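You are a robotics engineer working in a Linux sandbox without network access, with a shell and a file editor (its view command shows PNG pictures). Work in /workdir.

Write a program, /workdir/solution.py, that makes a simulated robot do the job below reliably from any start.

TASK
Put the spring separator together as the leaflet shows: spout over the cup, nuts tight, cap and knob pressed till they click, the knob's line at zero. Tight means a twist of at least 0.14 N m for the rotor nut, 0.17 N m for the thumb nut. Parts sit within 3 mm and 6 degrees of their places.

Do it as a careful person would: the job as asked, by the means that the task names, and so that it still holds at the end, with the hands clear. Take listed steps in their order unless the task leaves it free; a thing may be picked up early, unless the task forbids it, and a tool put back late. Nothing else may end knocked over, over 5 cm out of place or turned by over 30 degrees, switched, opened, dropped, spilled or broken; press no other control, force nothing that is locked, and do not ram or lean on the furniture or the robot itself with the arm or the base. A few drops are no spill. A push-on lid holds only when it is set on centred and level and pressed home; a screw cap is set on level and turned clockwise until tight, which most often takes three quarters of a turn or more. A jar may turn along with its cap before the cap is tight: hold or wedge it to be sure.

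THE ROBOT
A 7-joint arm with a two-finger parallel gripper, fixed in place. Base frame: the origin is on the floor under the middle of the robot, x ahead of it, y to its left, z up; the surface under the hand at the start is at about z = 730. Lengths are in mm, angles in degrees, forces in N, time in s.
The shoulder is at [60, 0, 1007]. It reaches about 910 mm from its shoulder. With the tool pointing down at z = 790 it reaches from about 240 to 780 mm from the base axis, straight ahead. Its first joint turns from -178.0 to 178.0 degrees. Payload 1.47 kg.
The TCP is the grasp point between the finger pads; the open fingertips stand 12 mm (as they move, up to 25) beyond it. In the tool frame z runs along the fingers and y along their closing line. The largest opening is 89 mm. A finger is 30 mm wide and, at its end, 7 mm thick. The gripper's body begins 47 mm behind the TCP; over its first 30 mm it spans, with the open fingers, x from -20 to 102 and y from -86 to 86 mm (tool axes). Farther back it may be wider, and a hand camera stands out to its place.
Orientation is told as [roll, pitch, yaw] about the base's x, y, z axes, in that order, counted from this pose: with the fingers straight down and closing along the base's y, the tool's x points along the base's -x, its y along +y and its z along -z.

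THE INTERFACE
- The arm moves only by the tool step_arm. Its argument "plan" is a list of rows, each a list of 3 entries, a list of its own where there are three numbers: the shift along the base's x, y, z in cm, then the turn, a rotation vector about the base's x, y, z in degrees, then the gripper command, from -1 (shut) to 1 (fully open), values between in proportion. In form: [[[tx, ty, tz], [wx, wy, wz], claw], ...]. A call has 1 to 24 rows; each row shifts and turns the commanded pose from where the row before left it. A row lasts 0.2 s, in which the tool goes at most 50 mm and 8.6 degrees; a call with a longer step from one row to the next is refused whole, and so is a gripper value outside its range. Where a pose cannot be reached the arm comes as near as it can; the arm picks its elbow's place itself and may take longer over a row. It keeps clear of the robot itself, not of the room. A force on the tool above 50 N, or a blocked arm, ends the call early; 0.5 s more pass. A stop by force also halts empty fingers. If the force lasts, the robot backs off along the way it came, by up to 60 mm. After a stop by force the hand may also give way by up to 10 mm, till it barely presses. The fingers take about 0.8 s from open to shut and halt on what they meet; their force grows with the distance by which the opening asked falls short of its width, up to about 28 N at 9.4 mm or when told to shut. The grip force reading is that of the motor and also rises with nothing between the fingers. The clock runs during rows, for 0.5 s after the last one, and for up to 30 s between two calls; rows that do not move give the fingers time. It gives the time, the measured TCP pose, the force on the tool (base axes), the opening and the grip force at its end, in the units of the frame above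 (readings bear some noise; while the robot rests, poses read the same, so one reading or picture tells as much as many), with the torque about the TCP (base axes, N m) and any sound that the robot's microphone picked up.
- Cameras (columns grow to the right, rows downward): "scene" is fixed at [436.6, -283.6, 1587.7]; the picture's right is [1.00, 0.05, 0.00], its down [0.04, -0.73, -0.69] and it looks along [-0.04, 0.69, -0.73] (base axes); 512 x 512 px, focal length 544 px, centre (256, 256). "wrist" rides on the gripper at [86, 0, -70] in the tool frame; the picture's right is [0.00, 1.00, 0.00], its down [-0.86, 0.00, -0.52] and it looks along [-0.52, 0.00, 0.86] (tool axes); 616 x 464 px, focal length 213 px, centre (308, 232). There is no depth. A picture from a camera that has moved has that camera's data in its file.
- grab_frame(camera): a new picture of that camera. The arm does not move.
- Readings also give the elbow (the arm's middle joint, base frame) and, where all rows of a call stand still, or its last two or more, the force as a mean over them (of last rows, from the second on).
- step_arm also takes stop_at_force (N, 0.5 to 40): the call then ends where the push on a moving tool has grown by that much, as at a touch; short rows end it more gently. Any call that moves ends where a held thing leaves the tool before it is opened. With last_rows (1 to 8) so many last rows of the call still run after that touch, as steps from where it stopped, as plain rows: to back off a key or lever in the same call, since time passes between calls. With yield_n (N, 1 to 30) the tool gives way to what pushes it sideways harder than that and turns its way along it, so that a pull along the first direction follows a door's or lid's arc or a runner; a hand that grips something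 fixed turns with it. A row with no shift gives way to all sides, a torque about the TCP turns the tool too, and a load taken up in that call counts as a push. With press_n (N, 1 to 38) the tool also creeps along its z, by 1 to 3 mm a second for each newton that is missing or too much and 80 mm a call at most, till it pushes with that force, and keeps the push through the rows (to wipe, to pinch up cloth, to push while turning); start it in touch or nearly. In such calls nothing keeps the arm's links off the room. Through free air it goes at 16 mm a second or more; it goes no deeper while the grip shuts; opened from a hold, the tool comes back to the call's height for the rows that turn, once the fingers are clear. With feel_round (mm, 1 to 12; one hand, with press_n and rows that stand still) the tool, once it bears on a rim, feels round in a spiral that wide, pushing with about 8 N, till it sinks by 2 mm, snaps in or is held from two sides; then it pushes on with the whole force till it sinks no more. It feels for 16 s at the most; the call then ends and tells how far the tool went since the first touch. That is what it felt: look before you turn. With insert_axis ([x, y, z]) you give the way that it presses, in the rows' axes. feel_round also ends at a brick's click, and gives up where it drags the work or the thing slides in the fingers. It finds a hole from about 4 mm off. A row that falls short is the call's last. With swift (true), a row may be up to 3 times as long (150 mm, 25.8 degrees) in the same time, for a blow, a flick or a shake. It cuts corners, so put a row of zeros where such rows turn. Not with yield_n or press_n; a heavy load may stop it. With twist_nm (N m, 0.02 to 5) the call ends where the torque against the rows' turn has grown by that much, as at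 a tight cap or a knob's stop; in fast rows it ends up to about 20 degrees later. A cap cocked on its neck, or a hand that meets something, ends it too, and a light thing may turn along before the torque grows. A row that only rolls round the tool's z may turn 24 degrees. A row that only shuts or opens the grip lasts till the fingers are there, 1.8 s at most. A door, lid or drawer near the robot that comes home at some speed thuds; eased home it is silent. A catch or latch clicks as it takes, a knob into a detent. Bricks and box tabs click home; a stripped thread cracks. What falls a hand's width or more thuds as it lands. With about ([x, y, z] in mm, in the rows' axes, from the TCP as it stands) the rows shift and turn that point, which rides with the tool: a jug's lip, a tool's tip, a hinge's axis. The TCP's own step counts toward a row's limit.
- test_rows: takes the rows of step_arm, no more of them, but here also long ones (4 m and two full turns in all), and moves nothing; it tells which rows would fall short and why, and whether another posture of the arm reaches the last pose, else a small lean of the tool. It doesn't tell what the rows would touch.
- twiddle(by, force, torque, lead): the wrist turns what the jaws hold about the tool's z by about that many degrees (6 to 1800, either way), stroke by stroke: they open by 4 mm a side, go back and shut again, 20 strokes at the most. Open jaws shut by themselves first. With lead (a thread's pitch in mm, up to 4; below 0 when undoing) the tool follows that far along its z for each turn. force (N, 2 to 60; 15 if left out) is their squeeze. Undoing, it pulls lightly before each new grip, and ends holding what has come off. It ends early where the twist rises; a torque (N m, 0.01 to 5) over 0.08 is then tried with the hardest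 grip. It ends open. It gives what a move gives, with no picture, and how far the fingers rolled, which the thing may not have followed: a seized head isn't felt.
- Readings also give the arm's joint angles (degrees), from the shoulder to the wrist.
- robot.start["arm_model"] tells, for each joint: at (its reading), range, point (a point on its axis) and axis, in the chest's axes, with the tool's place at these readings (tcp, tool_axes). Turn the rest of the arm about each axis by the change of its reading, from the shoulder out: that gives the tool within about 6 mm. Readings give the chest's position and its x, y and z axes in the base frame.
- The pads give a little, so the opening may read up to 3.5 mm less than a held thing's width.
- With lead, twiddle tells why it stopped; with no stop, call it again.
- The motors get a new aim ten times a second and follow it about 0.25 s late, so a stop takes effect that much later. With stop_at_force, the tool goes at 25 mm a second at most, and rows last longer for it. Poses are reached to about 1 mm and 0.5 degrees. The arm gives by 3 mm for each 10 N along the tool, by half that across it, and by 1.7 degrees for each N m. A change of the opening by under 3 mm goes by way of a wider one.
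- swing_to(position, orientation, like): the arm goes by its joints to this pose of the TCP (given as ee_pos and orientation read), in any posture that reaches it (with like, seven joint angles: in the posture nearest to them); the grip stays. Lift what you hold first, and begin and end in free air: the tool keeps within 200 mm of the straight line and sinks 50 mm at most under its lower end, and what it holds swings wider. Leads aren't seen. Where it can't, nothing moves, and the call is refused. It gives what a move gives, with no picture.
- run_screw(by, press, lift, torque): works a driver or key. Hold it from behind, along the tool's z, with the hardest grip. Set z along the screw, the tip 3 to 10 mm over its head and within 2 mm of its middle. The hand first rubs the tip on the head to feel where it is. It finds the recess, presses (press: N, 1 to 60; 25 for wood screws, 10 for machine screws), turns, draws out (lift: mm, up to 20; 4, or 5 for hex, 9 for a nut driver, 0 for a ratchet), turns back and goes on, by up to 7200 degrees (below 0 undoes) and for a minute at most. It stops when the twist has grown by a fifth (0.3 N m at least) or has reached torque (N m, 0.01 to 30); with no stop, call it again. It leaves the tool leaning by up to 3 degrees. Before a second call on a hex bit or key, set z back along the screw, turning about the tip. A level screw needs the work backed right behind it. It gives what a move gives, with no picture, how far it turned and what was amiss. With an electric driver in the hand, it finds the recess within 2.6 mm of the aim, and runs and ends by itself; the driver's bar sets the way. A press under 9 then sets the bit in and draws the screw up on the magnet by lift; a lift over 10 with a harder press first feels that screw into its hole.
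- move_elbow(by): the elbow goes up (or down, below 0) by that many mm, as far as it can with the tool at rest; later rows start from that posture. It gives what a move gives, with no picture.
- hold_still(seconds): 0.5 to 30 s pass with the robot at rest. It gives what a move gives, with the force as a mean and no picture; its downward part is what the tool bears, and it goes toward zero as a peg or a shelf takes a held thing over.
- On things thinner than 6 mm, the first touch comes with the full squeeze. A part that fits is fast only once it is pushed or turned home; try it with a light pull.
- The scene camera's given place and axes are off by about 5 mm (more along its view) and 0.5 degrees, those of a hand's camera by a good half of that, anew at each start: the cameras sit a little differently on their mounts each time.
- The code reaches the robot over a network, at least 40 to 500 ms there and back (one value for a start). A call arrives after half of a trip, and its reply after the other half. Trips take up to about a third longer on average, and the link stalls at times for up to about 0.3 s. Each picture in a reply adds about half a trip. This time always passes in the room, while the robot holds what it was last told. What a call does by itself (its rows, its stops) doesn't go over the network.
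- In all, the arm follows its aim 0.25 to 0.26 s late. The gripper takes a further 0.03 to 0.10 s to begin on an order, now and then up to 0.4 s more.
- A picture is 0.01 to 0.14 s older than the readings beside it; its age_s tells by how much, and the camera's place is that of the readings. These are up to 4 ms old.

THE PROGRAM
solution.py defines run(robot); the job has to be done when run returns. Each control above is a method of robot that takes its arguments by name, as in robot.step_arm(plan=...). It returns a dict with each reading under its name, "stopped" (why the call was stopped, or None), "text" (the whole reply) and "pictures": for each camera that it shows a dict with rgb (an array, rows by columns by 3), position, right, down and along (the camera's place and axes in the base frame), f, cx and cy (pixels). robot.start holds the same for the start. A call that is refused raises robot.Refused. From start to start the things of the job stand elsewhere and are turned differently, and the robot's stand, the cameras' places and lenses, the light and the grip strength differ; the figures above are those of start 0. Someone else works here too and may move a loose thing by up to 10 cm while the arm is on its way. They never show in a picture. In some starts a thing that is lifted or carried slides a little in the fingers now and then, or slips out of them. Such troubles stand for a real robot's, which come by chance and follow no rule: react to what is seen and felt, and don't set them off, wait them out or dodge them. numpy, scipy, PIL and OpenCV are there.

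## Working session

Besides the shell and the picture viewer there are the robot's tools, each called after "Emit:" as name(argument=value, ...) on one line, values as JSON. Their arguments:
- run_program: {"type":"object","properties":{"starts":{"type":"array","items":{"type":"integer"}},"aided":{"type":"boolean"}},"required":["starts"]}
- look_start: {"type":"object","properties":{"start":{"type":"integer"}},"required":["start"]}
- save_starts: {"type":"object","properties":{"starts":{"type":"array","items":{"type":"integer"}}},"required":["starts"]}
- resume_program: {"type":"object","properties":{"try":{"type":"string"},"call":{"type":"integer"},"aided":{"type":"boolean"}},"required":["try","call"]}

Start 0 reads:
time_s: 0.0
ee_pos: [237.6, 469.3, 1011.7]
orientation: [0.0, 0.0, 0.0]
contact_force: [-0.4, -0.5, 0.7]
wrist_torque: [0.0, 0.01, -0.01]
finger_gap: 88.8
grasp_force: 0.0
joint angles: [69.2, 4.7, 0.1, 104.0, 0.0, 71.3, -110.7]
elbow: [86.4, 73.1, 1296.0]
chest position: [-0.0, 0.1, 1007.0]
chest axes: [[1.0, 0.0, 0.0], [0.0, 1.0, 0.0], [0.0, 0.0, 1.0]]
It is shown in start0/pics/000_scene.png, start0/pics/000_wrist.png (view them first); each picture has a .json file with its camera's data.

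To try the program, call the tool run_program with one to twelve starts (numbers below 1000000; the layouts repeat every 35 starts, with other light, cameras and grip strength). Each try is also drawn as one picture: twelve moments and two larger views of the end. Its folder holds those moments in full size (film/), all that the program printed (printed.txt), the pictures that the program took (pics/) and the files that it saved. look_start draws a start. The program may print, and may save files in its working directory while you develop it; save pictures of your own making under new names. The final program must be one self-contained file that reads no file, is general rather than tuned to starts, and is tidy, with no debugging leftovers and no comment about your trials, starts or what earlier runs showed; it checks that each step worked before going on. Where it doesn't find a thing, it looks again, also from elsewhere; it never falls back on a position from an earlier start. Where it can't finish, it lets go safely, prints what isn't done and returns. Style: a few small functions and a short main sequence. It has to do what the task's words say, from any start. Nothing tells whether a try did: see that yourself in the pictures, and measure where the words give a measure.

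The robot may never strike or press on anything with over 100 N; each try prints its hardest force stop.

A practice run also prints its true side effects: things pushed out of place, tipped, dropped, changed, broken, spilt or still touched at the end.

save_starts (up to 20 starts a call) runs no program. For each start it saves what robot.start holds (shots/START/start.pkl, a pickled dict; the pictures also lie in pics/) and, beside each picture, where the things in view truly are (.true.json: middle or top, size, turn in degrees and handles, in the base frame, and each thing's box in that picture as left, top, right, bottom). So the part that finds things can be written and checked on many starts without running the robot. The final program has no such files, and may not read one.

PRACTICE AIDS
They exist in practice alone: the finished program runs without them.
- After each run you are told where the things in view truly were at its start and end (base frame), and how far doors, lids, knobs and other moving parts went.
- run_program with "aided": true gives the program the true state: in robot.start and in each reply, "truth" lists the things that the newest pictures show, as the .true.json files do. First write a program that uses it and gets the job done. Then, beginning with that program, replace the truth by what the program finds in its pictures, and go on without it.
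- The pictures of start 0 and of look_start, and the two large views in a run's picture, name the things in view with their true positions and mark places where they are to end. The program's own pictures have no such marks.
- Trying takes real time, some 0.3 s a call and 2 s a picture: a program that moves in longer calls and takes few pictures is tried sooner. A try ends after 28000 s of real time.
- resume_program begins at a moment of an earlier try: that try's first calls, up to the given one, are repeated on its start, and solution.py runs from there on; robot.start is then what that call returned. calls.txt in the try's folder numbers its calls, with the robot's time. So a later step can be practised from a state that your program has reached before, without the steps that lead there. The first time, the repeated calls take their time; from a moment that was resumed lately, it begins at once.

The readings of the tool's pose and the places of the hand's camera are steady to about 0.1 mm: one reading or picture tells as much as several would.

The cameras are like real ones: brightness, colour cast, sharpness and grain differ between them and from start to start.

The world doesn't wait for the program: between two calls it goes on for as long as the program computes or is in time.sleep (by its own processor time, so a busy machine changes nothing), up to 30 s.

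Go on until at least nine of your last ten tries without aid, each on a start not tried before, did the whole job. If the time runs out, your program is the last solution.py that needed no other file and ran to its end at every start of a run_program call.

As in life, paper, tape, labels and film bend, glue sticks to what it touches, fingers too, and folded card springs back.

```bash
cd /workdir; ls -laR . | head -50; cat start0/pics/*.json; nproc; free -g; python3 -V; pip list 2>/dev/null
```

```text
.:
total 16
drwxr-xr-x  4 agent agent 4096 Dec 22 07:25 .
drwxr-xr-x 22 root  root  4096 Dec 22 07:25 ..
drwxr-xr-x  2 agent agent 4096 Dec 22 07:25 pics
drwxr-xr-x  3 agent agent 4096 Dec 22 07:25 start0

./pics:
total 8
drwxr-xr-x 2 agent agent 4096 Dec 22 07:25 .
drwxr-xr-x 4 agent agent 4096 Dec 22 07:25 ..

./start0:
total 12
drwxr-xr-x 3 agent agent 4096 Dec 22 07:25 .
drwxr-xr-x 4 agent agent 4096 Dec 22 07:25 ..
drwxr-xr-x 2 agent agent 4096 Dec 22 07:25 pics

./start0/pics:
total 788
drwxr-xr-x 2 agent agent   4096 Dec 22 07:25 .
drwxr-xr-x 3 agent agent   4096 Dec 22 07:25 ..
-rw-r--r-- 1 agent agent    194 Jan  1  1970 000_scene.json
-rw-r--r-- 1 agent agent 396618 Jan  1  1970 000_scene.png
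-rw-r--r-- 1 agent agent    194 Jan  1  1970 000_wrist.json
-rw-r--r-- 1 agent agent 392494 Jan  1  1970 000_wrist.png
{"position": [436.6, -283.6, 1587.7], "right": [0.9985, 0.0545, 0.0], "down": [0.0396, -0.7256, -0.687], "along": [-0.0375, 0.686, -0.7267], "f": 543.6, "cx": 256.0, "cy": 256.0, "age_s": 0.096}{"position": [151.4, 469.7, 1081.4], "right": [0.0006, 1.0, -0.0008], "down": [0.8561, -0.0001, 0.5169], "along": [0.5169, -0.001, -0.8561], "f": 212.7, "cx": 308.0, "cy": 232.0, "age_s": 0.099}2
               total        used        free      shared  buff/cache   available
Mem:               3           0           3           0           0           3
Swap:              0           0           0
Python 3.13.15
```

View /workdir/start0/pics/000_scene.png

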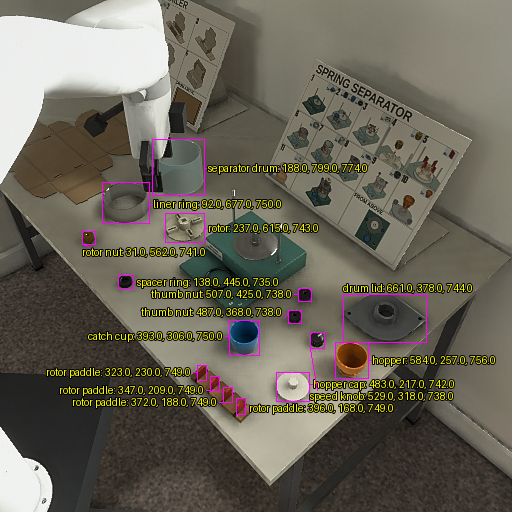

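View /workdir/start0/pics/000_wrist.png

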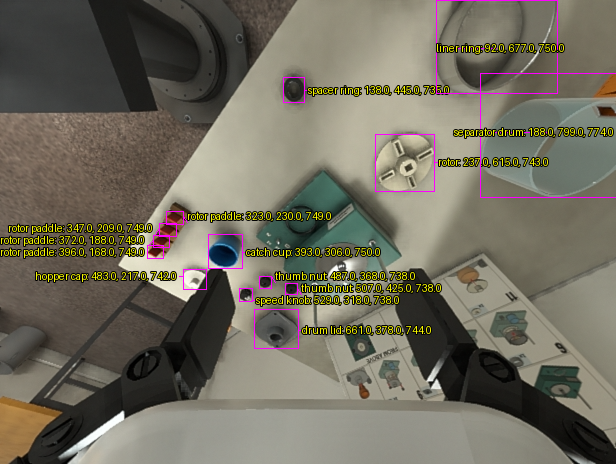

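Emit:
save_starts(starts=[0,1,2,3,4,5,6,7,8,9,10,11,12,13,14,15,16,17,18,19])

```text
shots/0: start.pkl, pics/000_scene.true.json, pics/000_wrist.true.json
shots/1: start.pkl, pics/000_scene.true.json, pics/000_wrist.true.json
shots/2: start.pkl, pics/000_scene.true.json, pics/000_wrist.true.json
shots/3: start.pkl, pics/000_scene.true.json, pics/000_wrist.true.json
shots/4: start.pkl, pics/000_scene.true.json, pics/000_wrist.true.json
shots/5: start.pkl, pics/000_scene.true.json, pics/000_wrist.true.json
shots/6: start.pkl, pics/000_scene.true.json, pics/000_wrist.true.json
shots/7: start.pkl, pics/000_scene.true.json, pics/000_wrist.true.json
shots/8: start.pkl, pics/000_scene.true.json, pics/000_wrist.true.json
shots/9: start.pkl, pics/000_scene.true.json, pics/000_wrist.true.json
shots/10: start.pkl, pics/000_scene.true.json, pics/000_wrist.true.json
shots/11: start.pkl, pics/000_scene.true.json, pics/000_wrist.true.json
shots/12: start.pkl, pics/000_scene.true.json, pics/000_wrist.true.json
shots/13: start.pkl, pics/000_scene.true.json, pics/000_wrist.true.json
shots/14: start.pkl, pics/000_scene.true.json, pics/000_wrist.true.json
shots/15: start.pkl, pics/000_scene.true.json, pics/000_wrist.true.json
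shots/16: start.pkl, pics/000_scene.true.json, pics/000_wrist.true.json
shots/17: start.pkl, pics/000_scene.true.json, pics/000_wrist.true.json
shots/18: start.pkl, pics/000_scene.true.json, pics/000_wrist.true.json
shots/19: start.pkl, pics/000_scene.true.json, pics/000_wrist.true.json
```

```bash
cd /workdir; ls -R shots | head -30; cat shots/0/pics/*scene.true.json; python3 -c "
import pickle
d=pickle.load(open('shots/0/start.pkl','rb'))
for k,v in d.items():
    print(k, v if k!='pictures' else {a:{x:(y if x!='rgb' else y.shape) for x,y in b.items()} for a,b in v.items()})
"; python3 -c "
import numpy, scipy, cv2, PIL; print(numpy.__version__, scipy.__version__, cv2.__version__, PIL.__version__)
import importlib
for m in ['matplotlib','torch','sklearn','numba','mujoco','skimage']:
    try: importlib.import_module(m); print(m,'ok')
    except Exception as e: print(m,'no')
"; which gcc g++ cc
```

```text
shots:
0
1
10
11
12
13
14
15
16
17
18
19
2
3
4
5
6
7
8
9

shots/0:
pics
start.pkl

shots/0/pics:
000_scene.json
000_scene.png
000_scene.true.json
{"time_s": 0.0, "things": [{"name": "spacer ring", "centre": [138.0, 445.0, 735.0], "size": [27.0, 27.0, 10.0], "yaw": -168.0, "tilt": 0, "foot_top_z": [730.0, 740.0], "box": [118, 275, 133, 288]}, {"name": "rotor", "centre": [237.0, 615.0, 743.0], "size": [88.0, 88.0, 26.0], "yaw": -148.0, "tilt": 0, "foot_top_z": [730.0, 756.0], "box": [165, 213, 204, 242]}, {"name": "rotor paddle", "centre": [323.0, 230.0, 749.0], "size": [18.0, 4.0, 28.0], "yaw": 50.0, "tilt": 0, "foot_top_z": [735.0, 763.0], "box": [197, 365, 206, 380]}, {"name": "rotor paddle", "centre": [347.0, 209.0, 749.0], "size": [18.0, 4.0, 28.0], "yaw": 50.0, "tilt": 0, "foot_top_z": [735.0, 763.0], "box": [210, 376, 219, 391]}, {"name": "rotor paddle", "centre":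 [372.0, 188.0, 749.0], "size": [18.0, 4.0, 28.0], "yaw": 50.0, "tilt": 0, "foot_top_z": [735.0, 763.0], "box": [223, 387, 232, 402]}, {"name": "rotor paddle", "centre": [396.0, 168.0, 749.0], "size": [18.0, 4.0, 28.0], "yaw": 50.0, "tilt": 0, "foot_top_z": [735.0, 763.0], "box": [236, 398, 245, 414]}, {"name": "liner ring", "centre": [92.0, 677.0, 750.0], "size": [100.0, 100.0, 40.0], "yaw": 150.0, "tilt": 0, "foot_top_z": [730.0, 770.0], "box": [102, 182, 149, 223]}, {"name": "catch cup", "centre": [393.0, 306.0, 750.0], "size": [53.0, 53.0, 40.0], "yaw": 94.0, "tilt": 0, "foot_top_z": [730.0, 770.0], "box": [229, 320, 259, 355]}, {"name": "separator drum", "centre": [188.0, 799.0, 774.0], "size": [108.0, 151.0, 88.0], "yaw": -128.0, "tilt": 0, "foot_top_z": [730.0, 818.0], "box": [152, 139, 204, 195]}, {"name": "drum lid", "centre": [661.0, 378.0, 744.0], "size": [156.0, 112.0, 29.0], "yaw": 177.0, "tilt": 0, "foot_top_z": [730.0, 759.0], "box": [343, 294, 426, 342]}, {"name": "hopper", "centre": [584.0, 257.0, 756.0], "size": [56.0, 56.0, 52.0], "yaw": -43.0, "tilt": 0, "foot_top_z": [730.0, 782.0], "box": [335, 342, 368, 378]}, {"name": "rotor nut", "centre": [31.0, 562.0, 741.0], "size": [23.0, 23.0, 22.0], "yaw": -153.0, "tilt": 0, "foot_top_z": [730.0, 752.0], "box": [82, 231, 95, 244]}, {"name": "thumb nut", "centre": [487.0, 368.0, 738.0], "size": [24.0, 24.0, 16.0], "yaw": 100.0, "tilt": 0, "foot_top_z": [730.0, 746.0], "box": [288, 310, 301, 323]}, {"name": "thumb nut", "centre": [507.0, 425.0, 738.0], "size": [24.0, 24.0, 16.0], "yaw": 177.0, "tilt": 0, "foot_top_z": [730.0, 746.0], "box": [298, 288, 311, 301]}, {"name": "hopper cap", "centre": [483.0, 217.0, 742.0], "size": [57.0, 57.0, 24.0], "yaw": 30.0, "tilt": 0, "foot_top_z": [730.0, 754.0], "box": [276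, 372, 309, 401]}, {"name": "speed knob", "centre": [529.0, 318.0, 738.0], "size": [25.0, 25.0, 17.0], "yaw": -46.0, "tilt": 0, "foot_top_z": [730.0, 747.0], "box": [310, 332, 324, 348]}]}stopped None
text time_s: 0.0
ee_pos: [237.6, 469.3, 1011.7]
orientation: [0.0, 0.0, 0.0]
contact_force: [-0.4, -0.5, 0.7]
wrist_torque: [0.0, 0.01, -0.01]
finger_gap: 88.8
grasp_force: 0.0
joint angles: [69.2, 4.7, 0.1, 104.0, 0.0, 71.3, -110.7]
elbow: [86.4, 73.1, 1296.0]
chest position: [-0.0, 0.1, 1007.0]
chest axes: [[1.0, 0.0, 0.0], [0.0, 1.0, 0.0], [0.0, 0.0, 1.0]]
time_s 0.0
ee_pos [237.6, 469.3, 1011.7]
orientation [0.0, 0.0, 0.0]
contact_force [-0.4, -0.5, 0.7]
wrist_torque [0.0, 0.01, -0.01]
finger_gap 88.8
grasp_force 0.0
joint angles [69.2, 4.7, 0.1, 104.0, 0.0, 71.3, -110.7]
elbow [86.4, 73.1, 1296.0]
chest position [-0.0, 0.1, 1007.0]
chest axes [[1.0, 0.0, 0.0], [0.0, 1.0, 0.0], [0.0, 0.0, 1.0]]
pictures {'scene': {'position': array([ 436.6, -283.6, 1587.7]), 'right': array([0.9985, 0.0545, 0.    ]), 'down': array([ 0.0396, -0.7256, -0.687 ]), 'along': array([-0.0375,  0.686 , -0.7267]), 'f': 543.6, 'cx': 256.0, 'cy': 256.0, 'age_s': 0.096, 'rgb': (512, 512, 3)}, 'wrist': {'position': array([ 151.4,  469.7, 1081.4]), 'right': array([ 6.e-04,  1.e+00, -8.e-04]), 'down': array([ 8.561e-01, -1.000e-04,  5.169e-01]), 'along': array([ 0.5169, -0.001 , -0.8561]), 'f': 212.7, 'cx': 308.0, 'cy': 232.0, 'age_s': 0.099, 'rgb': (464, 616, 3)}}
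arm_model {'at': [69.17, 4.74, 0.11, 103.95, -0.01, 71.3, -110.72], 'range': [[-175.0, 175.0], [-116.0, 118.0], [-175.0, 175.0], [-3.0, 181.0], [-175.0, 175.0], [-95.0, 178.0], [-175.0, 175.0]], 'point': [[60.0, 0.0, 0.0], [60.0, 0.0, 0.0], [68.6, 22.6, 292.0], [87.1, 71.6, 287.7], [210.7, 398.2, 251.3], [210.7, 398.2, 251.3], [237.6, 469.3, 154.3]], 'axis': [[0.0, 0.0, 1.0], [-0.9346, 0.3557, 0.0], [0.0294, 0.0772, 0.9966], [-0.9353, 0.3539, 0.0002], [0.3352, 0.886, -0.3205], [-0.9353, 0.3538, -0.0001], [0.0001, 0.0, -1.0]], 'slides': [False, False, False, False, False, False, False], 'tcp': [237.6, 469.3, 4.5], 'tool_axes': [[-1.0, 0.0, -0.0001], [0.0, 1.0, 0.0], [0.0001, 0.0, -1.0]]}
2.3.5 1.16.1 4.12.0 12.3.0
matplotlib no
torch no
sklearn no
numba no
mujoco ok
skimage nowhich: no gcc in (/usr/local/sbin:/usr/local/bin:/usr/sbin:/usr/bin:/sbin:/bin)
which: no g++ in (/usr/local/sbin:/usr/local/bin:/usr/sbin:/usr/bin:/sbin:/bin)
which: no cc in (/usr/local/sbin:/usr/local/bin:/usr/sbin:/usr/bin:/sbin:/bin)
```

```bash
cd /workdir; mkdir -p v; python3 -c "
import cv2, numpy as np
ims=[cv2.imread(f'shots/{i}/pics/000_scene.png') for i in range(20)]
print([i.shape for i in ims])
for k in range(0,20,6):
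    s=[cv2.resize(i,(512,512)) for i in (ims+ims)[k:k+6]]
    cv2.imwrite(f'v/sc{k}.png',np.vstack([np.hstack(s[:3]),np.hstack(s[3:])]))
cv2.imwrite('v/leaf0.png',cv2.resize(ims[0][50:280,265:480],None,fx=5,fy=5,interpolation=cv2.INTER_CUBIC))
"; cat shots/0/pics/*wrist.true.json | head -c 600
```

```text
[(512, 512, 3), (512, 512, 3), (512, 512, 3), (512, 512, 3), (512, 512, 3), (512, 512, 3), (512, 512, 3), (512, 512, 3), (512, 512, 3), (512, 512, 3), (512, 512, 3), (512, 512, 3), (512, 512, 3), (512, 512, 3), (512, 512, 3), (512, 512, 3), (512, 512, 3), (512, 512, 3), (512, 512, 3), (512, 512, 3)]
{"time_s": 0.0, "things": [{"name": "spacer ring", "centre": [138.0, 445.0, 735.0], "size": [27.0, 27.0, 10.0], "yaw": -168.0, "tilt": 0, "foot_top_z": [730.0, 740.0], "box": [283, 77, 304, 102]}, {"name": "rotor", "centre": [237.0, 615.0, 743.0], "size": [88.0, 88.0, 26.0], "yaw": -148.0, "tilt": 0, "foot_top_z": [730.0, 756.0], "box": [375, 134, 434, 191]}, {"name": "rotor paddle", "centre": [323.0, 230.0, 749.0], "size": [18.0, 4.0, 28.0], "yaw": 50.0, "tilt": 0, "foot_top_z": [735.0, 763.0], "box": [166, 211, 183, 224]}, {"name": "rotor paddle", "centre": [347.0, 209.0, 749.0], "size": [18
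```

View /workdir/v/sc0.png

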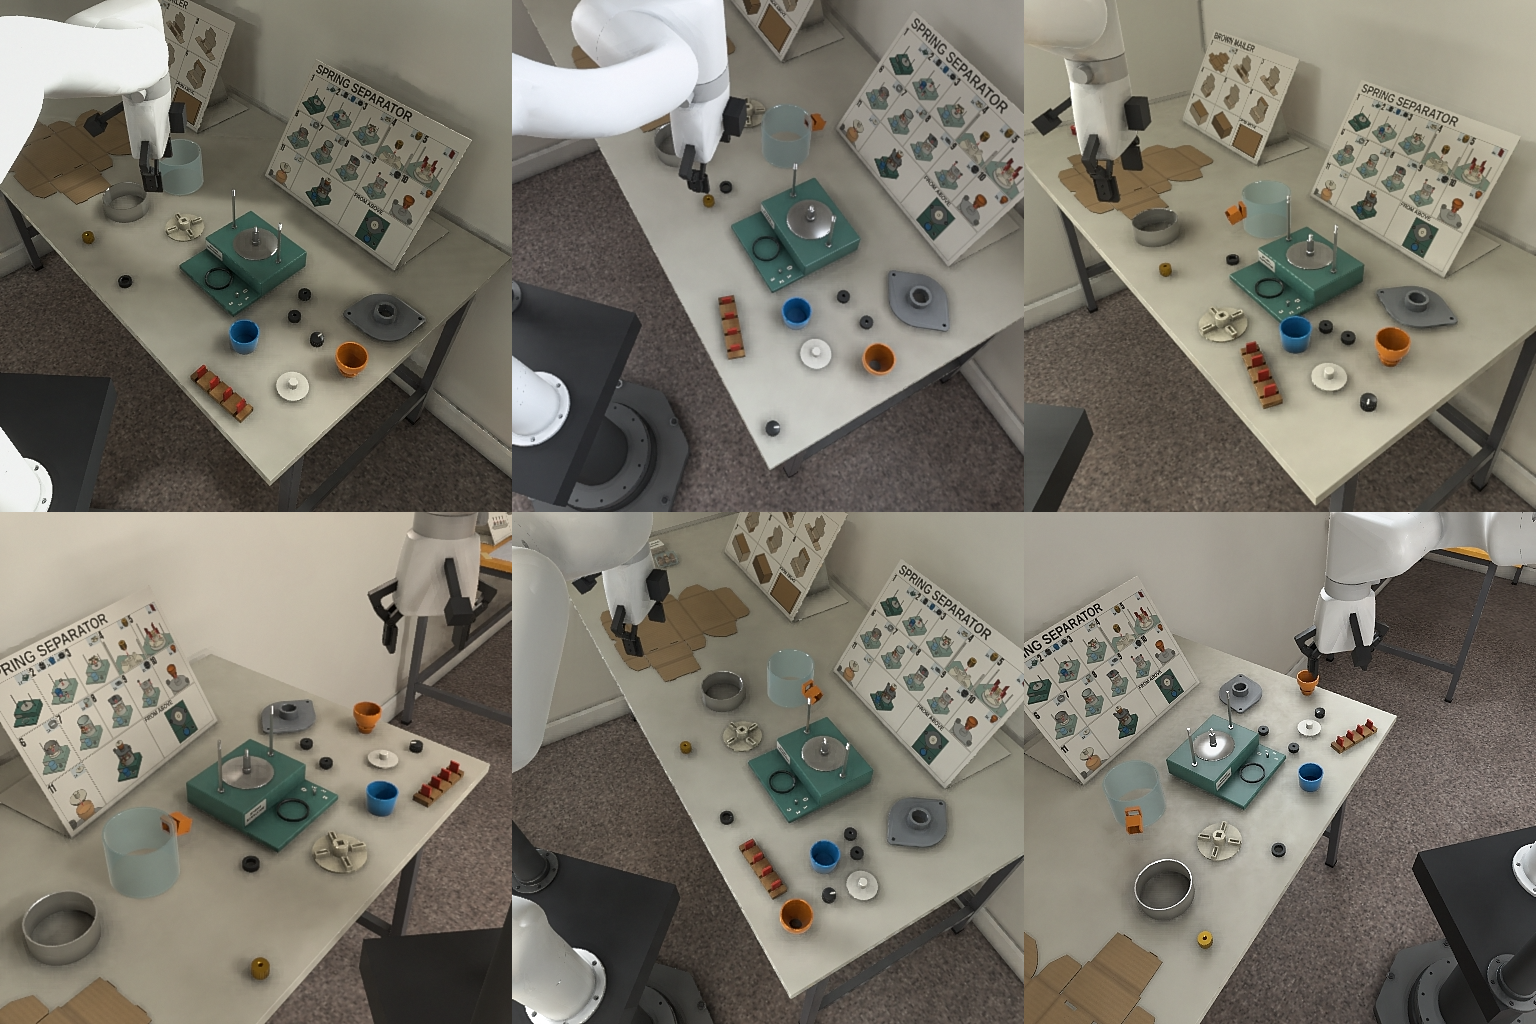

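View /workdir/v/leaf0.png

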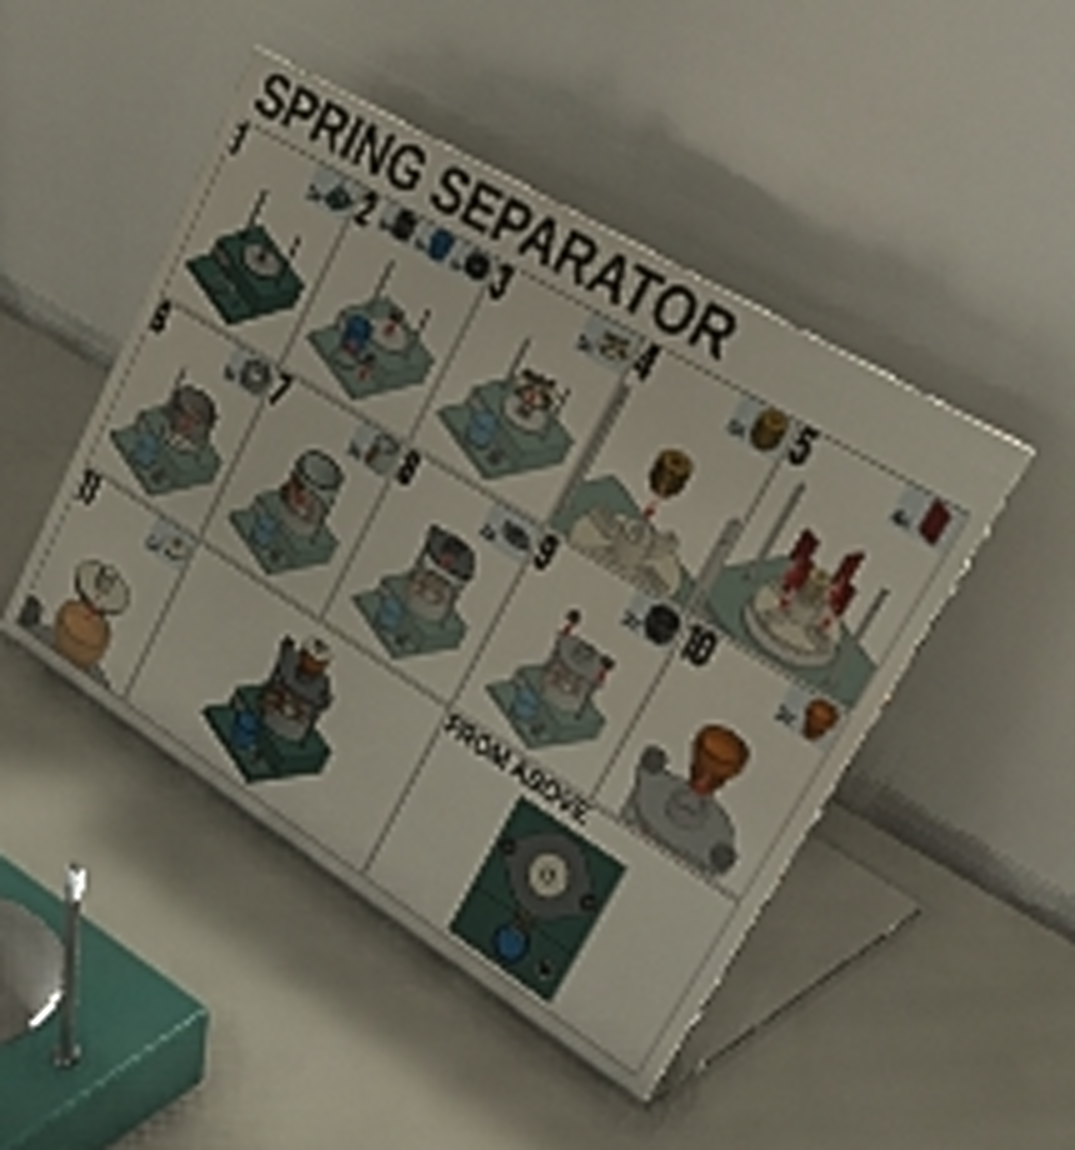

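Emit:
save_starts(starts=[20,21,22,23,24,25,26,27,28,29,30,31,32,33,34])

```text
shots/20: start.pkl, pics/000_scene.true.json, pics/000_wrist.true.json
shots/21: start.pkl, pics/000_scene.true.json, pics/000_wrist.true.json
shots/22: start.pkl, pics/000_scene.true.json, pics/000_wrist.true.json
shots/23: start.pkl, pics/000_scene.true.json, pics/000_wrist.true.json
shots/24: start.pkl, pics/000_scene.true.json, pics/000_wrist.true.json
shots/25: start.pkl, pics/000_scene.true.json, pics/000_wrist.true.json
shots/26: start.pkl, pics/000_scene.true.json, pics/000_wrist.true.json
shots/27: start.pkl, pics/000_scene.true.json, pics/000_wrist.true.json
shots/28: start.pkl, pics/000_scene.true.json, pics/000_wrist.true.json
shots/29: start.pkl, pics/000_scene.true.json, pics/000_wrist.true.json
shots/30: start.pkl, pics/000_scene.true.json, pics/000_wrist.true.json
shots/31: start.pkl, pics/000_scene.true.json, pics/000_wrist.true.json
shots/32: start.pkl, pics/000_scene.true.json, pics/000_wrist.true.json
shots/33: start.pkl, pics/000_scene.true.json, pics/000_wrist.true.json
shots/34: start.pkl, pics/000_scene.true.json, pics/000_wrist.true.json
```

```bash
cd /workdir; python3 -c "
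import json,pickle,numpy as np
for i in range(35):
    d=pickle.load(open(f'shots/{i}/start.pkl','rb'))
    t={}
    for c in ['scene','wrist']:
        for x in json.load(open(f'shots/{i}/pics/000_{c}.true.json'))['things']:
            t[(x['name'],tuple(x['centre']))]=x
    s=d['pictures']['scene'];w=d['pictures']['wrist']
    print(i,d['ee_pos'],d['orientation'],d['chest position'],s['position'],s['f'],w['f'],w['rgb'].shape,len(t), min(x['foot_top_z'][0] for x in t.values()))
    print('   ',' '.join(f\"{k[0].replace(' ','')[:8]}({k[1][0]:.0f},{k[1][1]:.0f},{x['yaw']:.0f})\" for k,x in t.items()))
"
```

```text
0 [237.6, 469.3, 1011.7] [0.0, 0.0, 0.0] [-0.0, 0.1, 1007.0] [ 436.6 -283.6 1587.7] 543.6 212.7 (464, 616, 3) 16 730.0
    spacerri(138,445,-168) rotor(237,615,-148) rotorpad(323,230,50) rotorpad(347,209,50) rotorpad(372,188,50) rotorpad(396,168,50) linerrin(92,677,150) catchcup(393,306,94) separato(188,799,-128) drumlid(661,378,177) hopper(584,257,-43) rotornut(31,562,-153) thumbnut(487,368,100) thumbnut(507,425,177) hopperca(483,217,30) speedkno(529,318,-46)
1 [295.3, 360.8, 1074.1] [0.0, 0.0, 0.0] [0.1, -0.0, 1006.9] [ 511.1  -96.1 1699.6] 532.5 212.7 (464, 616, 3) 16 730.0
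    spacerri(237,549,-21) rotor(220,770,20) rotorpad(325,284,27) rotorpad(339,255,27) rotorpad(354,227,27) rotorpad(369,198,27) linerrin(100,622,27) catchcup(460,292,-123) separato(350,706,135) drumlid(681,392,-36) hopper(623,240,-48) rotornut(215,498,88) thumbnut(539,358,-33) thumbnut(592,317,23) hopperca(513,232,-35) speedkno(472,81,-68)
2 [200.7, 412.4, 1031.7] [0.0, 0.0, 0.0] [0.0, 0.0, 1007.0] [ 520.7 -249.9 1399.8] 525.9 212.7 (464, 616, 3) 16 730.0
    spacerri(309,622,-44) rotor(330,429,-138) rotorpad(394,360,27) rotorpad(408,332,27) rotorpad(423,303,27) rotorpad(437,275,27) linerrin(118,704,87) catchcup(464,398,-44) separato(342,759,-60) drumlid(678,514,-26) hopper(625,378,-42) rotornut(182,563,63) thumbnut(515,436,-25) thumbnut(555,414,-33) hopperca(526,325,-34) speedkno(589,281,169)
3 [397.5, 107.4, 1076.6] [0.0, 0.0, 0.0] [0.1, -0.0, 1006.7] [-414.4  422.9 1486.1] 666.2 212.7 (464, 616, 3) 16 730.0
    spacerri(330,357,-27) rotor(342,212,9) rotorpad(461,35,41) rotorpad(482,11,41) rotorpad(503,-13,41) rotorpad(524,-37,41) linerrin(220,632,55) catchcup(448,119,-39) separato(349,508,45) drumlid(749,238,-45) hopper(691,88,-51) rotornut(127,363,-139) thumbnut(642,218,-153) thumbnut(576,191,-31) hopperca(581,80,-40) speedkno(614,5,-10)
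4 [29.0, 532.6, 1044.9] [0.0, 0.0, 0.0] [0.2, -0.0, 1006.9] [ 437.1 -105.6 1608.5] 501.3 212.7 (464, 616, 3) 16 730.0
    spacerri(207,380,0) rotor(173,598,-33) rotorpad(272,325,47) rotorpad(296,303,47) rotorpad(319,281,47) rotorpad(343,260,47) linerrin(89,708,104) catchcup(416,336,-55) separato(260,756,57) drumlid(579,470,-128) hopper(393,205,-155) rotornut(64,525,-170) thumbnut(455,406,141) thumbnut(474,368,-45) hopperca(494,307,-46) speedkno(439,271,-67)
5 [431.4, 314.5, 1009.3] [0.0, 0.0, 0.0] [-0.1, 0.2, 1006.9] [-277.5  606.8 1559.9] 492.4 212.7 (464, 616, 3) 16 730.0
    spacerri(238,477,-179) rotor(287,586,155) rotorpad(482,268,23) rotorpad(494,239,23) rotorpad(507,209,23) rotorpad(520,180,23) linerrin(197,700,-58) catchcup(390,368,16) separato(393,737,-94) drumlid(728,457,-11) hopper(698,284,-135) rotornut(88,643,-145) thumbnut(497,376,-38) thumbnut(572,431,-46) hopperca(557,320,-47) speedkno(603,279,36)
6 [206.3, 318.3, 1035.9] [0.0, 0.0, 0.1] [-0.2, -0.2, 1006.9] [ 493.4 -178.2 1599.5] 501.7 212.7 (464, 616, 3) 16 730.0
    spacerri(247,365,147) rotor(236,541,-8) rotorpad(346,245,38) rotorpad(366,220,38) rotorpad(386,195,38) rotorpad(406,170,38) linerrin(67,585,-158) catchcup(433,299,-45) separato(338,685,-176) drumlid(634,383,-32) hopper(598,200,-41) rotornut(140,495,-21) thumbnut(495,360,105) thumbnut(548,312,131) hopperca(514,246,-131) speedkno(472,105,-37)
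7 [249.6, 330.0, 1083.0] [0.0, 0.0, 0.0] [0.1, -0.1, 1007.0] [-448.8  542.6 1532.7] 534.1 212.7 (464, 616, 3) 16 730.0
    spacerri(203,412,-2) rotor(258,623,-29) rotorpad(288,349,44) rotorpad(311,326,44) rotorpad(333,303,44) rotorpad(355,280,44) linerrin(64,633,49) catchcup(409,337,-35) separato(177,761,160) drumlid(619,397,-37) hopper(430,136,57) rotornut(112,487,-13) thumbnut(460,400,-58) thumbnut(474,299,-31) hopperca(390,222,145) speedkno(534,222,-86)
8 [178.4, 332.7, 988.9] [0.0, 0.0, 0.0] [0.1, -0.1, 1007.1] [ 518.9 -655.3 1530.4] 652.0 212.7 (464, 616, 3) 16 730.0
    spacerri(96,564,-15) rotor(201,664,-50) rotorpad(200,355,49) rotorpad(225,334,49) rotorpad(249,313,49) rotorpad(273,292,49) linerrin(-6,646,-42) catchcup(295,358,-132) separato(272,776,40) drumlid(614,450,-54) hopper(536,276,-41) rotornut(92,484,111) thumbnut(479,500,-52) thumbnut(489,432,101) hopperca(360,301,-50) speedkno(468,213,132)
9 [409.1, 343.1, 1065.3] [0.0, 0.0, 0.0] [-0.2, -0.1, 1006.9] [ 366.3 -255.4 1359.3] 510.8 212.7 (464, 616, 3) 16 730.0
    spacerri(212,427,146) rotor(150,640,129) rotorpad(355,289,29) rotorpad(371,261,29) rotorpad(386,233,29) rotorpad(402,205,29) linerrin(-14,689,-68) catchcup(328,379,-49) separato(236,806,-4) drumlid(534,506,-30) hopper(497,356,-57) rotornut(85,527,-63) thumbnut(391,473,-109) thumbnut(461,431,-40) hopperca(397,338,46) speedkno(463,264,10)
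10 [459.8, -55.9, 1021.2] [0.0, 0.0, 0.1] [-0.0, 0.1, 1007.0] [ 880.8 -256.7 1390.6] 457.2 212.7 (464, 616, 3) 16 730.0
    spacerri(248,499,-33) rotor(405,369,33) rotorpad(493,238,63) rotorpad(521,224,63) rotorpad(550,209,63) rotorpad(578,195,63) linerrin(196,627,-30) catchcup(575,345,-39) separato(402,679,-96) drumlid(789,401,-39) hopper(722,284,0) rotornut(311,523,-159) thumbnut(618,400,154) thumbnut(645,327,98) hopperca(604,268,-41) speedkno(630,128,23)
11 [234.8, 274.7, 1088.2] [0.0, 0.0, 0.0] [0.0, -0.0, 1007.0] [-183.1  701.5 1574.1] 503.9 212.7 (464, 616, 3) 16 730.0
    spacerri(266,459,-59) rotor(367,375,122) rotorpad(447,281,35) rotorpad(465,254,35) rotorpad(483,228,35) rotorpad(501,201,35) linerrin(296,571,54) catchcup(533,317,149) separato(373,754,177) drumlid(773,388,-75) hopper(725,240,-27) rotornut(202,542,-125) thumbnut(601,340,81) thumbnut(668,461,-47) hopperca(619,251,-45) speedkno(541,173,-29)
12 [416.5, 334.5, 1067.2] [0.0, 0.0, 0.0] [0.0, 0.0, 1007.0] [  -8.  -401.1 1448.1] 487.2 212.7 (464, 616, 3) 16 730.0
    spacerri(451,208,73) rotor(606,351,-69) rotorpad(460,15,15) rotorpad(469,-16,15) rotorpad(477,-47,15) rotorpad(486,-78,15) linerrin(549,490,155) catchcup(491,109,27) separato(770,442,-155) drumlid(872,-99,-177) hopper(719,-102,-97) rotornut(451,451,88) thumbnut(627,46,-81) thumbnut(747,46,155) hopperca(594,-53,-72) speedkno(689,-14,93)
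13 [97.5, 498.5, 1095.7] [0.0, 0.0, 0.0] [-0.2, 0.1, 1007.0] [ 381.7  -11.5 1640.4] 593.2 212.7 (464, 616, 3) 16 730.0
    spacerri(122,452,-59) rotor(80,539,-51) rotorpad(295,328,22) rotorpad(307,298,22) rotorpad(319,268,22) rotorpad(331,239,22) linerrin(59,764,-38) catchcup(338,401,-107) separato(226,736,-40) drumlid(520,490,-32) hopper(466,337,-55) rotornut(153,488,-130) thumbnut(412,450,97) thumbnut(399,363,-72) hopperca(425,238,39) speedkno(530,306,-145)
14 [402.0, 229.2, 1084.3] [0.0, 0.0, 0.0] [-0.1, 0.1, 1007.1] [-492.6  564.7 1945.8] 703.4 212.7 (464, 616, 3) 16 730.0
    spacerri(164,399,47) rotor(138,562,-33) rotorpad(260,313,12) rotorpad(267,281,12) rotorpad(274,250,12) rotorpad(281,219,12) linerrin(10,635,31) catchcup(368,323,118) separato(203,713,17) drumlid(566,391,66) hopper(396,100,169) rotornut(87,465,-58) thumbnut(443,435,-79) thumbnut(443,296,120) hopperca(480,236,109) speedkno(325,178,-71)
15 [30.5, 484.2, 993.5] [0.0, 0.0, 0.0] [-0.0, 0.1, 1007.1] [ 321.6 -343.3 1431.6] 502.9 212.7 (464, 616, 3) 16 730.0
    spacerri(238,416,69) rotor(280,585,31) rotorpad(384,255,46) rotorpad(407,233,46) rotorpad(430,210,46) rotorpad(453,188,46) linerrin(172,675,-143) catchcup(283,292,-51) separato(315,755,-120) drumlid(655,351,-37) hopper(612,237,-45) rotornut(168,483,12) thumbnut(497,356,-52) thumbnut(564,281,-17) hopperca(510,218,-42) speedkno(563,187,-36)
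16 [300.4, 244.9, 993.1] [0.0, 0.0, 0.0] [-0.0, -0.1, 1007.0] [ 136.5 -522.1 1909.3] 703.4 212.7 (464, 616, 3) 16 730.0
    spacerri(406,231,62) rotor(500,353,-86) rotorpad(359,114,7) rotorpad(363,82,7) rotorpad(367,51,7) rotorpad(371,19,7) linerrin(449,487,95) catchcup(439,35,-5) separato(684,442,-54) drumlid(684,-65,89) hopper(576,-126,-80) rotornut(355,256,153) thumbnut(429,134,-50) thumbnut(601,49,115) hopperca(467,-50,-148) speedkno(451,-130,128)
17 [268.5, 285.6, 1053.1] [0.0, 0.0, 0.0] [0.0, -0.1, 1007.1] [ 518.5 -359.1 1489.4] 518.6 212.7 (464, 616, 3) 16 730.0
    spacerri(217,546,-39) rotor(280,317,93) rotorpad(407,168,40) rotorpad(428,144,40) rotorpad(449,119,40) rotorpad(469,95,40) linerrin(84,569,-45) catchcup(413,263,-55) separato(293,706,107) drumlid(692,409,115) hopper(633,244,-47) rotornut(187,409,-113) thumbnut(494,330,-18) thumbnut(544,388,110) hopperca(507,194,-42) speedkno(552,262,-143)
18 [502.8, 6.5, 1073.7] [0.0, 0.0, 0.0] [-0.0, 0.1, 1007.0] [-307.   312.5 1514.3] 508.5 212.7 (464, 616, 3) 16 730.0
    spacerri(302,342,3) rotor(264,486,-47) rotorpad(428,142,65) rotorpad(457,128,65) rotorpad(486,115,65) rotorpad(515,102,65) linerrin(143,542,155) catchcup(543,214,-54) separato(378,632,-24) drumlid(679,375,-55) hopper(654,195,-32) rotornut(238,402,75) thumbnut(370,298,-78) thumbnut(586,288,-143) hopperca(394,218,-17) speedkno(585,161,101)
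19 [436.4, 219.8, 1082.9] [0.0, 0.0, 0.0] [0.1, -0.1, 1007.1] [-131.5  545.5 1669.7] 519.2 212.7 (464, 616, 3) 16 730.0
    spacerri(236,299,71) rotor(316,251,-45) rotorpad(463,77,45) rotorpad(486,55,45) rotorpad(508,32,45) rotorpad(531,9,45) linerrin(233,587,-111) catchcup(421,133,-161) separato(437,520,-36) drumlid(734,265,-52) hopper(698,128,-44) rotornut(188,453,-55) thumbnut(510,146,-116) thumbnut(624,152,-57) hopperca(570,61,-38) speedkno(589,-18,61)
20 [418.4, 331.9, 1052.0] [0.0, 0.0, 0.0] [0.0, -0.1, 1007.2] [-713.9  735.6 1771.4] 703.4 212.7 (464, 616, 3) 16 730.0
    spacerri(73,449,-163) rotor(163,381,-54) rotorpad(324,240,42) rotorpad(346,216,42) rotorpad(367,192,42) rotorpad(388,169,42) linerrin(31,768,53) catchcup(337,337,-31) separato(203,713,-8) drumlid(516,414,-40) hopper(503,265,-42) rotornut(29,567,5) thumbnut(393,376,-50) thumbnut(436,289,127) hopperca(268,272,-51) speedkno(435,199,159)
21 [240.3, 285.1, 1085.4] [0.0, 0.0, 0.0] [0.0, -0.1, 1007.1] [-751.2  735.  1636.5] 669.2 212.7 (464, 616, 3) 16 730.0
    spacerri(103,454,-131) rotor(195,556,-32) rotorpad(367,245,43) rotorpad(388,222,43) rotorpad(410,198,43) rotorpad(432,175,43) linerrin(98,659,56) catchcup(272,352,129) separato(234,756,-35) drumlid(673,469,48) hopper(633,316,-56) rotornut(118,505,-161) thumbnut(422,350,-158) thumbnut(544,428,129) hopperca(451,266,154) speedkno(526,230,91)
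22 [445.9, 269.5, 993.2] [0.0, 0.0, 0.0] [-0.0, -0.1, 1007.1] [-394.2  564.5 1549.3] 480.6 212.7 (464, 616, 3) 16 730.0
    spacerri(62,608,-167) rotor(96,517,-140) rotorpad(267,317,35) rotorpad(285,291,35) rotorpad(303,265,35) rotorpad(322,238,35) linerrin(33,732,44) catchcup(188,441,-22) separato(195,781,-36) drumlid(534,519,-130) hopper(392,203,164) rotornut(10,630,-134) thumbnut(424,464,-45) thumbnut(353,447,-37) hopperca(338,365,-40) speedkno(446,340,2)
23 [247.2, 265.9, 1022.5] [0.0, 0.0, 0.0] [-0.0, 0.1, 1007.0] [ 608.  -112.2 1683.6] 569.8 212.7 (464, 616, 3) 16 730.0
    spacerri(166,440,55) rotor(265,553,-51) rotorpad(450,237,50) rotorpad(474,216,50) rotorpad(498,195,50) rotorpad(523,175,50) linerrin(153,647,87) catchcup(404,322,174) separato(336,724,-92) drumlid(708,414,3) hopper(643,265,132) rotornut(148,493,162) thumbnut(538,370,-179) thumbnut(502,326,-23) hopperca(569,221,-39) speedkno(621,183,-81)
24 [265.7, 450.1, 1067.7] [0.0, 0.0, 0.0] [0.2, 0.0, 1007.0] [ 428.8 -308.3 1455.3] 471.9 212.7 (464, 616, 3) 16 730.0
    spacerri(120,411,52) rotor(156,512,-39) rotorpad(284,215,38) rotorpad(304,190,38) rotorpad(324,165,38) rotorpad(343,139,38) linerrin(76,617,115) catchcup(249,313,-32) separato(203,739,-176) drumlid(569,358,-40) hopper(506,547,-115) rotornut(41,493,178) thumbnut(402,306,44) thumbnut(494,289,-136) hopperca(462,188,-17) speedkno(545,209,-77)
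25 [461.7, 32.7, 1044.2] [0.0, 0.0, 0.0] [0.1, 0.0, 1006.9] [-344.7  806.1 1404.5] 548.8 212.7 (464, 616, 3) 16 730.0
    spacerri(305,454,116) rotor(396,363,111) rotorpad(492,234,52) rotorpad(517,214,52) rotorpad(543,195,52) rotorpad(568,175,52) linerrin(235,626,118) catchcup(572,320,-139) separato(332,797,89) drumlid(767,386,-53) hopper(692,280,-47) rotornut(314,514,-9) thumbnut(593,391,-46) thumbnut(662,450,-43) hopperca(617,248,-41) speedkno(670,344,-30)
26 [452.2, 213.7, 1074.1] [0.0, 0.0, 0.0] [-0.1, -0.0, 1007.0] [-570.6  585.4 1757.3] 640.9 212.7 (464, 616, 3) 16 730.0
    spacerri(256,446,128) rotor(264,568,30) rotorpad(409,247,39) rotorpad(430,222,39) rotorpad(450,198,39) rotorpad(470,173,39) linerrin(165,663,-162) catchcup(351,361,-28) separato(278,797,51) drumlid(680,403,-133) hopper(646,238,-119) rotornut(151,537,142) thumbnut(611,458,128) thumbnut(601,323,-63) hopperca(530,236,-49) speedkno(584,177,7)
27 [114.5, 407.7, 1038.8] [0.0, 0.0, 0.0] [-0.0, -0.0, 1007.0] [ 529.6 -113.  1559.1] 484.3 212.7 (464, 616, 3) 16 730.0
    spacerri(95,573,106) rotor(131,453,-12) rotorpad(270,284,47) rotorpad(293,262,47) rotorpad(316,240,47) rotorpad(339,218,47) linerrin(8,694,-164) catchcup(317,378,-49) separato(149,820,-167) drumlid(547,493,-21) hopper(505,343,-45) rotornut(-15,577,112) thumbnut(349,426,-49) thumbnut(442,387,-64) hopperca(399,340,-35) speedkno(391,241,-74)
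28 [306.4, 344.3, 1046.0] [0.0, 0.0, 0.0] [0.0, 0.0, 1006.8] [ 323.  -354.6 1435.5] 603.1 212.7 (464, 616, 3) 16 730.0
    spacerri(35,467,-167) rotor(190,363,39) rotorpad(237,254,62) rotorpad(265,239,62) rotorpad(294,224,62) rotorpad(322,209,62) linerrin(136,611,-20) catchcup(341,341,-42) separato(226,758,-158) drumlid(554,424,7) hopper(505,272,-45) rotornut(41,558,18) thumbnut(402,382,-14) thumbnut(459,336,-56) hopperca(384,248,-61) speedkno(394,154,94)
29 [-21.4, 454.9, 1025.3] [0.0, 0.0, 0.1] [-0.1, -0.1, 1007.1] [ 634.8 -152.9 1512.2] 490.4 212.7 (464, 616, 3) 16 730.0
    spacerri(217,455,163) rotor(172,593,-39) rotorpad(252,368,28) rotorpad(267,340,28) rotorpad(282,311,28) rotorpad(297,283,28) linerrin(22,643,-180) catchcup(377,347,45) separato(235,753,37) drumlid(586,442,-6) hopper(357,235,171) rotornut(133,449,-65) thumbnut(418,418,-66) thumbnut(477,348,52) hopperca(443,294,-48) speedkno(464,219,35)
30 [502.2, 28.4, 1029.9] [-0.1, 0.0, 0.0] [-0.1, 0.2, 1007.0] [ 787.4 -295.2 1379.5] 469.4 212.7 (464, 616, 3) 16 730.0
    spacerri(227,549,-90) rotor(416,352,-135) rotorpad(510,202,47) rotorpad(534,180,47) rotorpad(557,158,47) rotorpad(580,136,47) linerrin(172,646,-163) catchcup(515,299,-32) separato(361,745,107) drumlid(758,426,-34) hopper(717,257,-44) rotornut(312,498,-69) thumbnut(576,336,-77) thumbnut(645,298,136) hopperca(592,240,-51) speedkno(668,205,70)
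31 [99.8, 415.8, 1088.6] [0.0, 0.0, 0.0] [-0.1, 0.0, 1007.0] [ 444.5 -213.5 1483.1] 463.4 212.7 (464, 616, 3) 16 730.0
    spacerri(159,488,128) rotor(136,586,37) rotorpad(319,380,33) rotorpad(337,353,33) rotorpad(354,326,33) rotorpad(372,299,33) linerrin(98,716,-43) catchcup(410,405,-72) separato(277,768,30) drumlid(627,471,142) hopper(595,342,-133) rotornut(27,623,-102) thumbnut(285,444,-28) thumbnut(518,426,-98) hopperca(460,336,-42) speedkno(499,289,-141)
32 [425.8, 46.1, 1014.7] [0.0, 0.0, 0.0] [0.1, -0.1, 1007.1] [-595.4  510.  1927.4] 687.2 212.7 (464, 616, 3) 16 730.0
    spacerri(143,403,-107) rotor(301,739,-175) rotorpad(345,256,49) rotorpad(369,235,49) rotorpad(394,214,49) rotorpad(418,193,49) linerrin(93,618,-56) catchcup(265,379,22) separato(113,802,-139) drumlid(603,443,-96) hopper(510,325,-50) rotornut(106,464,-27) thumbnut(377,395,-47) thumbnut(345,348,115) hopperca(413,290,-51) speedkno(501,221,155)
33 [197.4, 300.1, 993.7] [0.0, 0.0, 0.0] [-0.1, -0.2, 1007.0] [ 717.3 -402.  1830.4] 671.8 212.7 (464, 616, 3) 16 730.0
    spacerri(348,359,-108) rotor(328,546,-38) rotorpad(462,269,51) rotorpad(487,249,51) rotorpad(512,228,51) rotorpad(536,208,51) linerrin(195,591,150) catchcup(534,307,-49) separato(377,767,-153) drumlid(747,451,30) hopper(747,280,-41) rotornut(220,474,-124) thumbnut(587,351,26) thumbnut(650,365,45) hopperca(609,248,-94) speedkno(656,157,-63)
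34 [43.2, 522.4, 989.1] [0.0, 0.0, 0.0] [0.1, 0.1, 1006.9] [ 233.4 -201.1 1617.9] 625.9 212.7 (464, 616, 3) 16 730.0
    spacerri(260,488,-127) rotor(200,583,13) rotorpad(355,276,65) rotorpad(384,263,65) rotorpad(413,249,65) rotorpad(441,235,65) linerrin(192,805,-108) catchcup(494,354,-49) separato(352,663,-142) drumlid(704,451,-153) hopper(646,243,-46) rotornut(146,674,-156) thumbnut(556,420,169) thumbnut(596,297,-87) hopperca(535,248,-57) speedkno(618,348,-25)
```

```bash
cd /workdir
python3 -c "
import pickle,numpy as np
d=pickle.load(open('shots/0/start.pkl','rb'))
def bp(p,u,v,z):
    r=p['along']+p['right']*(u-p['cx'])/p['f']+p['down']*(v-p['cy'])/p['f']
    return (p['position']+r*(z-p['position'][2])/r[2]).round(0)
s=d['pictures']['scene']
for u,v,z in [(255,243,770),(219,277,738),(240,300,738),(263,175,730),(397,268,730),(234,225,770),(278,261,770)]: print(u,v,bp(s,u,v,z))
"
```

```text
255 243 [390. 526. 770.]
219 277 [319. 454. 738.]
240 300 [367. 396. 738.]
263 175 [395. 808. 730.]
397 268 [694. 507. 730.]
234 225 [341. 579. 770.]
278 261 [440. 477. 770.]
```

Emit:
look_start(start=1)

```text
time_s: 0.0
ee_pos: [295.3, 360.8, 1074.1]
orientation: [0.0, 0.0, 0.0]
contact_force: [-0.1, 0.1, -0.1]
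wrist_torque: [-0.01, -0.01, -0.04]
finger_gap: 88.8
grasp_force: 0.2
joint angles: [56.0, -9.4, 0.8, 109.5, 0.1, 79.9, -123.3]
elbow: [64.1, 4.9, 1306.7]
chest position: [0.1, -0.0, 1006.9]
chest axes: [[1.0, 0.0004, 0.0], [-0.0004, 1.0, 0.0], [0.0, 0.0, 1.0]]
pictures: runs/003_start1/pics/000_scene.png, runs/003_start1/pics/000_wrist.png
```

View /workdir/runs/003_start1/pics/000_wrist.png

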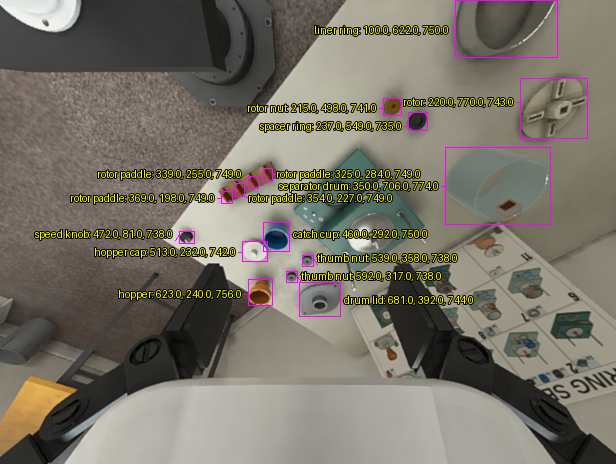

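```bash
cd /workdir; mkdir -p dev; cat > dev/explore1.py <<'E'
import numpy as np, pickle
from scipy.spatial.transform import Rotation as Rot
R0=np.diag([-1.,1,-1])
def run(robot):
    st={'p':np.array(robot.start['ee_pos'],float),'R':Rot.from_euler('xyz',robot.start['orientation'],degrees=True),'g':1.0}
    log=[]
    def go(p,R,g=None):
        g=st['g'] if g is None else g
        p=np.array(p,float)
        d=p-st['p']; w=(R*st['R'].inv()).as_rotvec(degrees=True)
        n=max(1,int(np.ceil(max(np.linalg.norm(d)/40,np.linalg.norm(w)/8))))
        rows=[[list(d/n/10),list(w/n),g]]*n+[[[0,0,0],[0,0,0],g]]*2
        while rows:
            r=robot.step_arm(plan=rows[:24]); rows=rows[24:]
        st.update(p=p,R=R,g=g)
        print(p.round(1),R.as_euler('xyz',degrees=True).round(1),'->',r['ee_pos'],r['orientation'],r['joint angles'],r['stopped'],list(r['pictures']),r['time_s'])
        log.append({k:v for k,v in r.items()})
        return r
    def yaw(a,pitch=0): return Rot.from_euler('z',a,degrees=True)*Rot.from_euler('y',pitch,degrees=True)
    def cam(pos,R):
        return np.array(pos,float)-R.as_matrix()@R0@np.array([86,0,-70.])
    a=46
    u=np.array([np.cos(np.radians(a)),np.sin(np.radians(a)),0]); v=np.array([-u[1],u[0],0])
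    B=np.array([390,526,0.]); Z=np.array([0,0,1.])
    r=go(B+Z*1000,yaw(a))
    print(r['text']); print(r.keys())
    # leaflet
    for s in (-110,0,110):
        go(B+u*130+v*s+Z*900,yaw(a,-20))
        go(B+u*160+v*s+Z*950,yaw(a,-10))
    go(B+Z*1000,yaw(a))
    go(B+Z*930,yaw(a))
    go(B+Z*930+u*30,yaw(a,31))
    go(B-u*60+Z*900,yaw(a,31))
    go(B-u*100+Z*830,yaw(a))
    go(B-u*100-v*45+Z*790,yaw(a))
    go(B-u*150+Z*800,yaw(a,-20))
    go(B-u*150+Z*950,yaw(a))
    T=robot.start['truth']
    print(T[:2])
    for n,c,h in [('spacer',(138,445),740),('nut',(31,562),752),('liner',(92,677),770),('drum',(188,799),818),('rotor',(237,615),756),('cup',(393,306),770),('pad',(360,200),763),('cap',(483,217),754),('hopper',(584,257),782),('knob',(529,318),747),('lid',(661,378),759),('tn',(487,368),746)]:
        az=np.degrees(np.arctan2(c[1],c[0]))
        go([*c,900],yaw(az))
        print(n,len(log))
        go([*c,h+20],yaw(az))
        go([*c,900],yaw(az))
    pickle.dump(log,open('log.pkl','wb'))
E
cp dev/explore1.py solution.py
```

```text
(no output)
```

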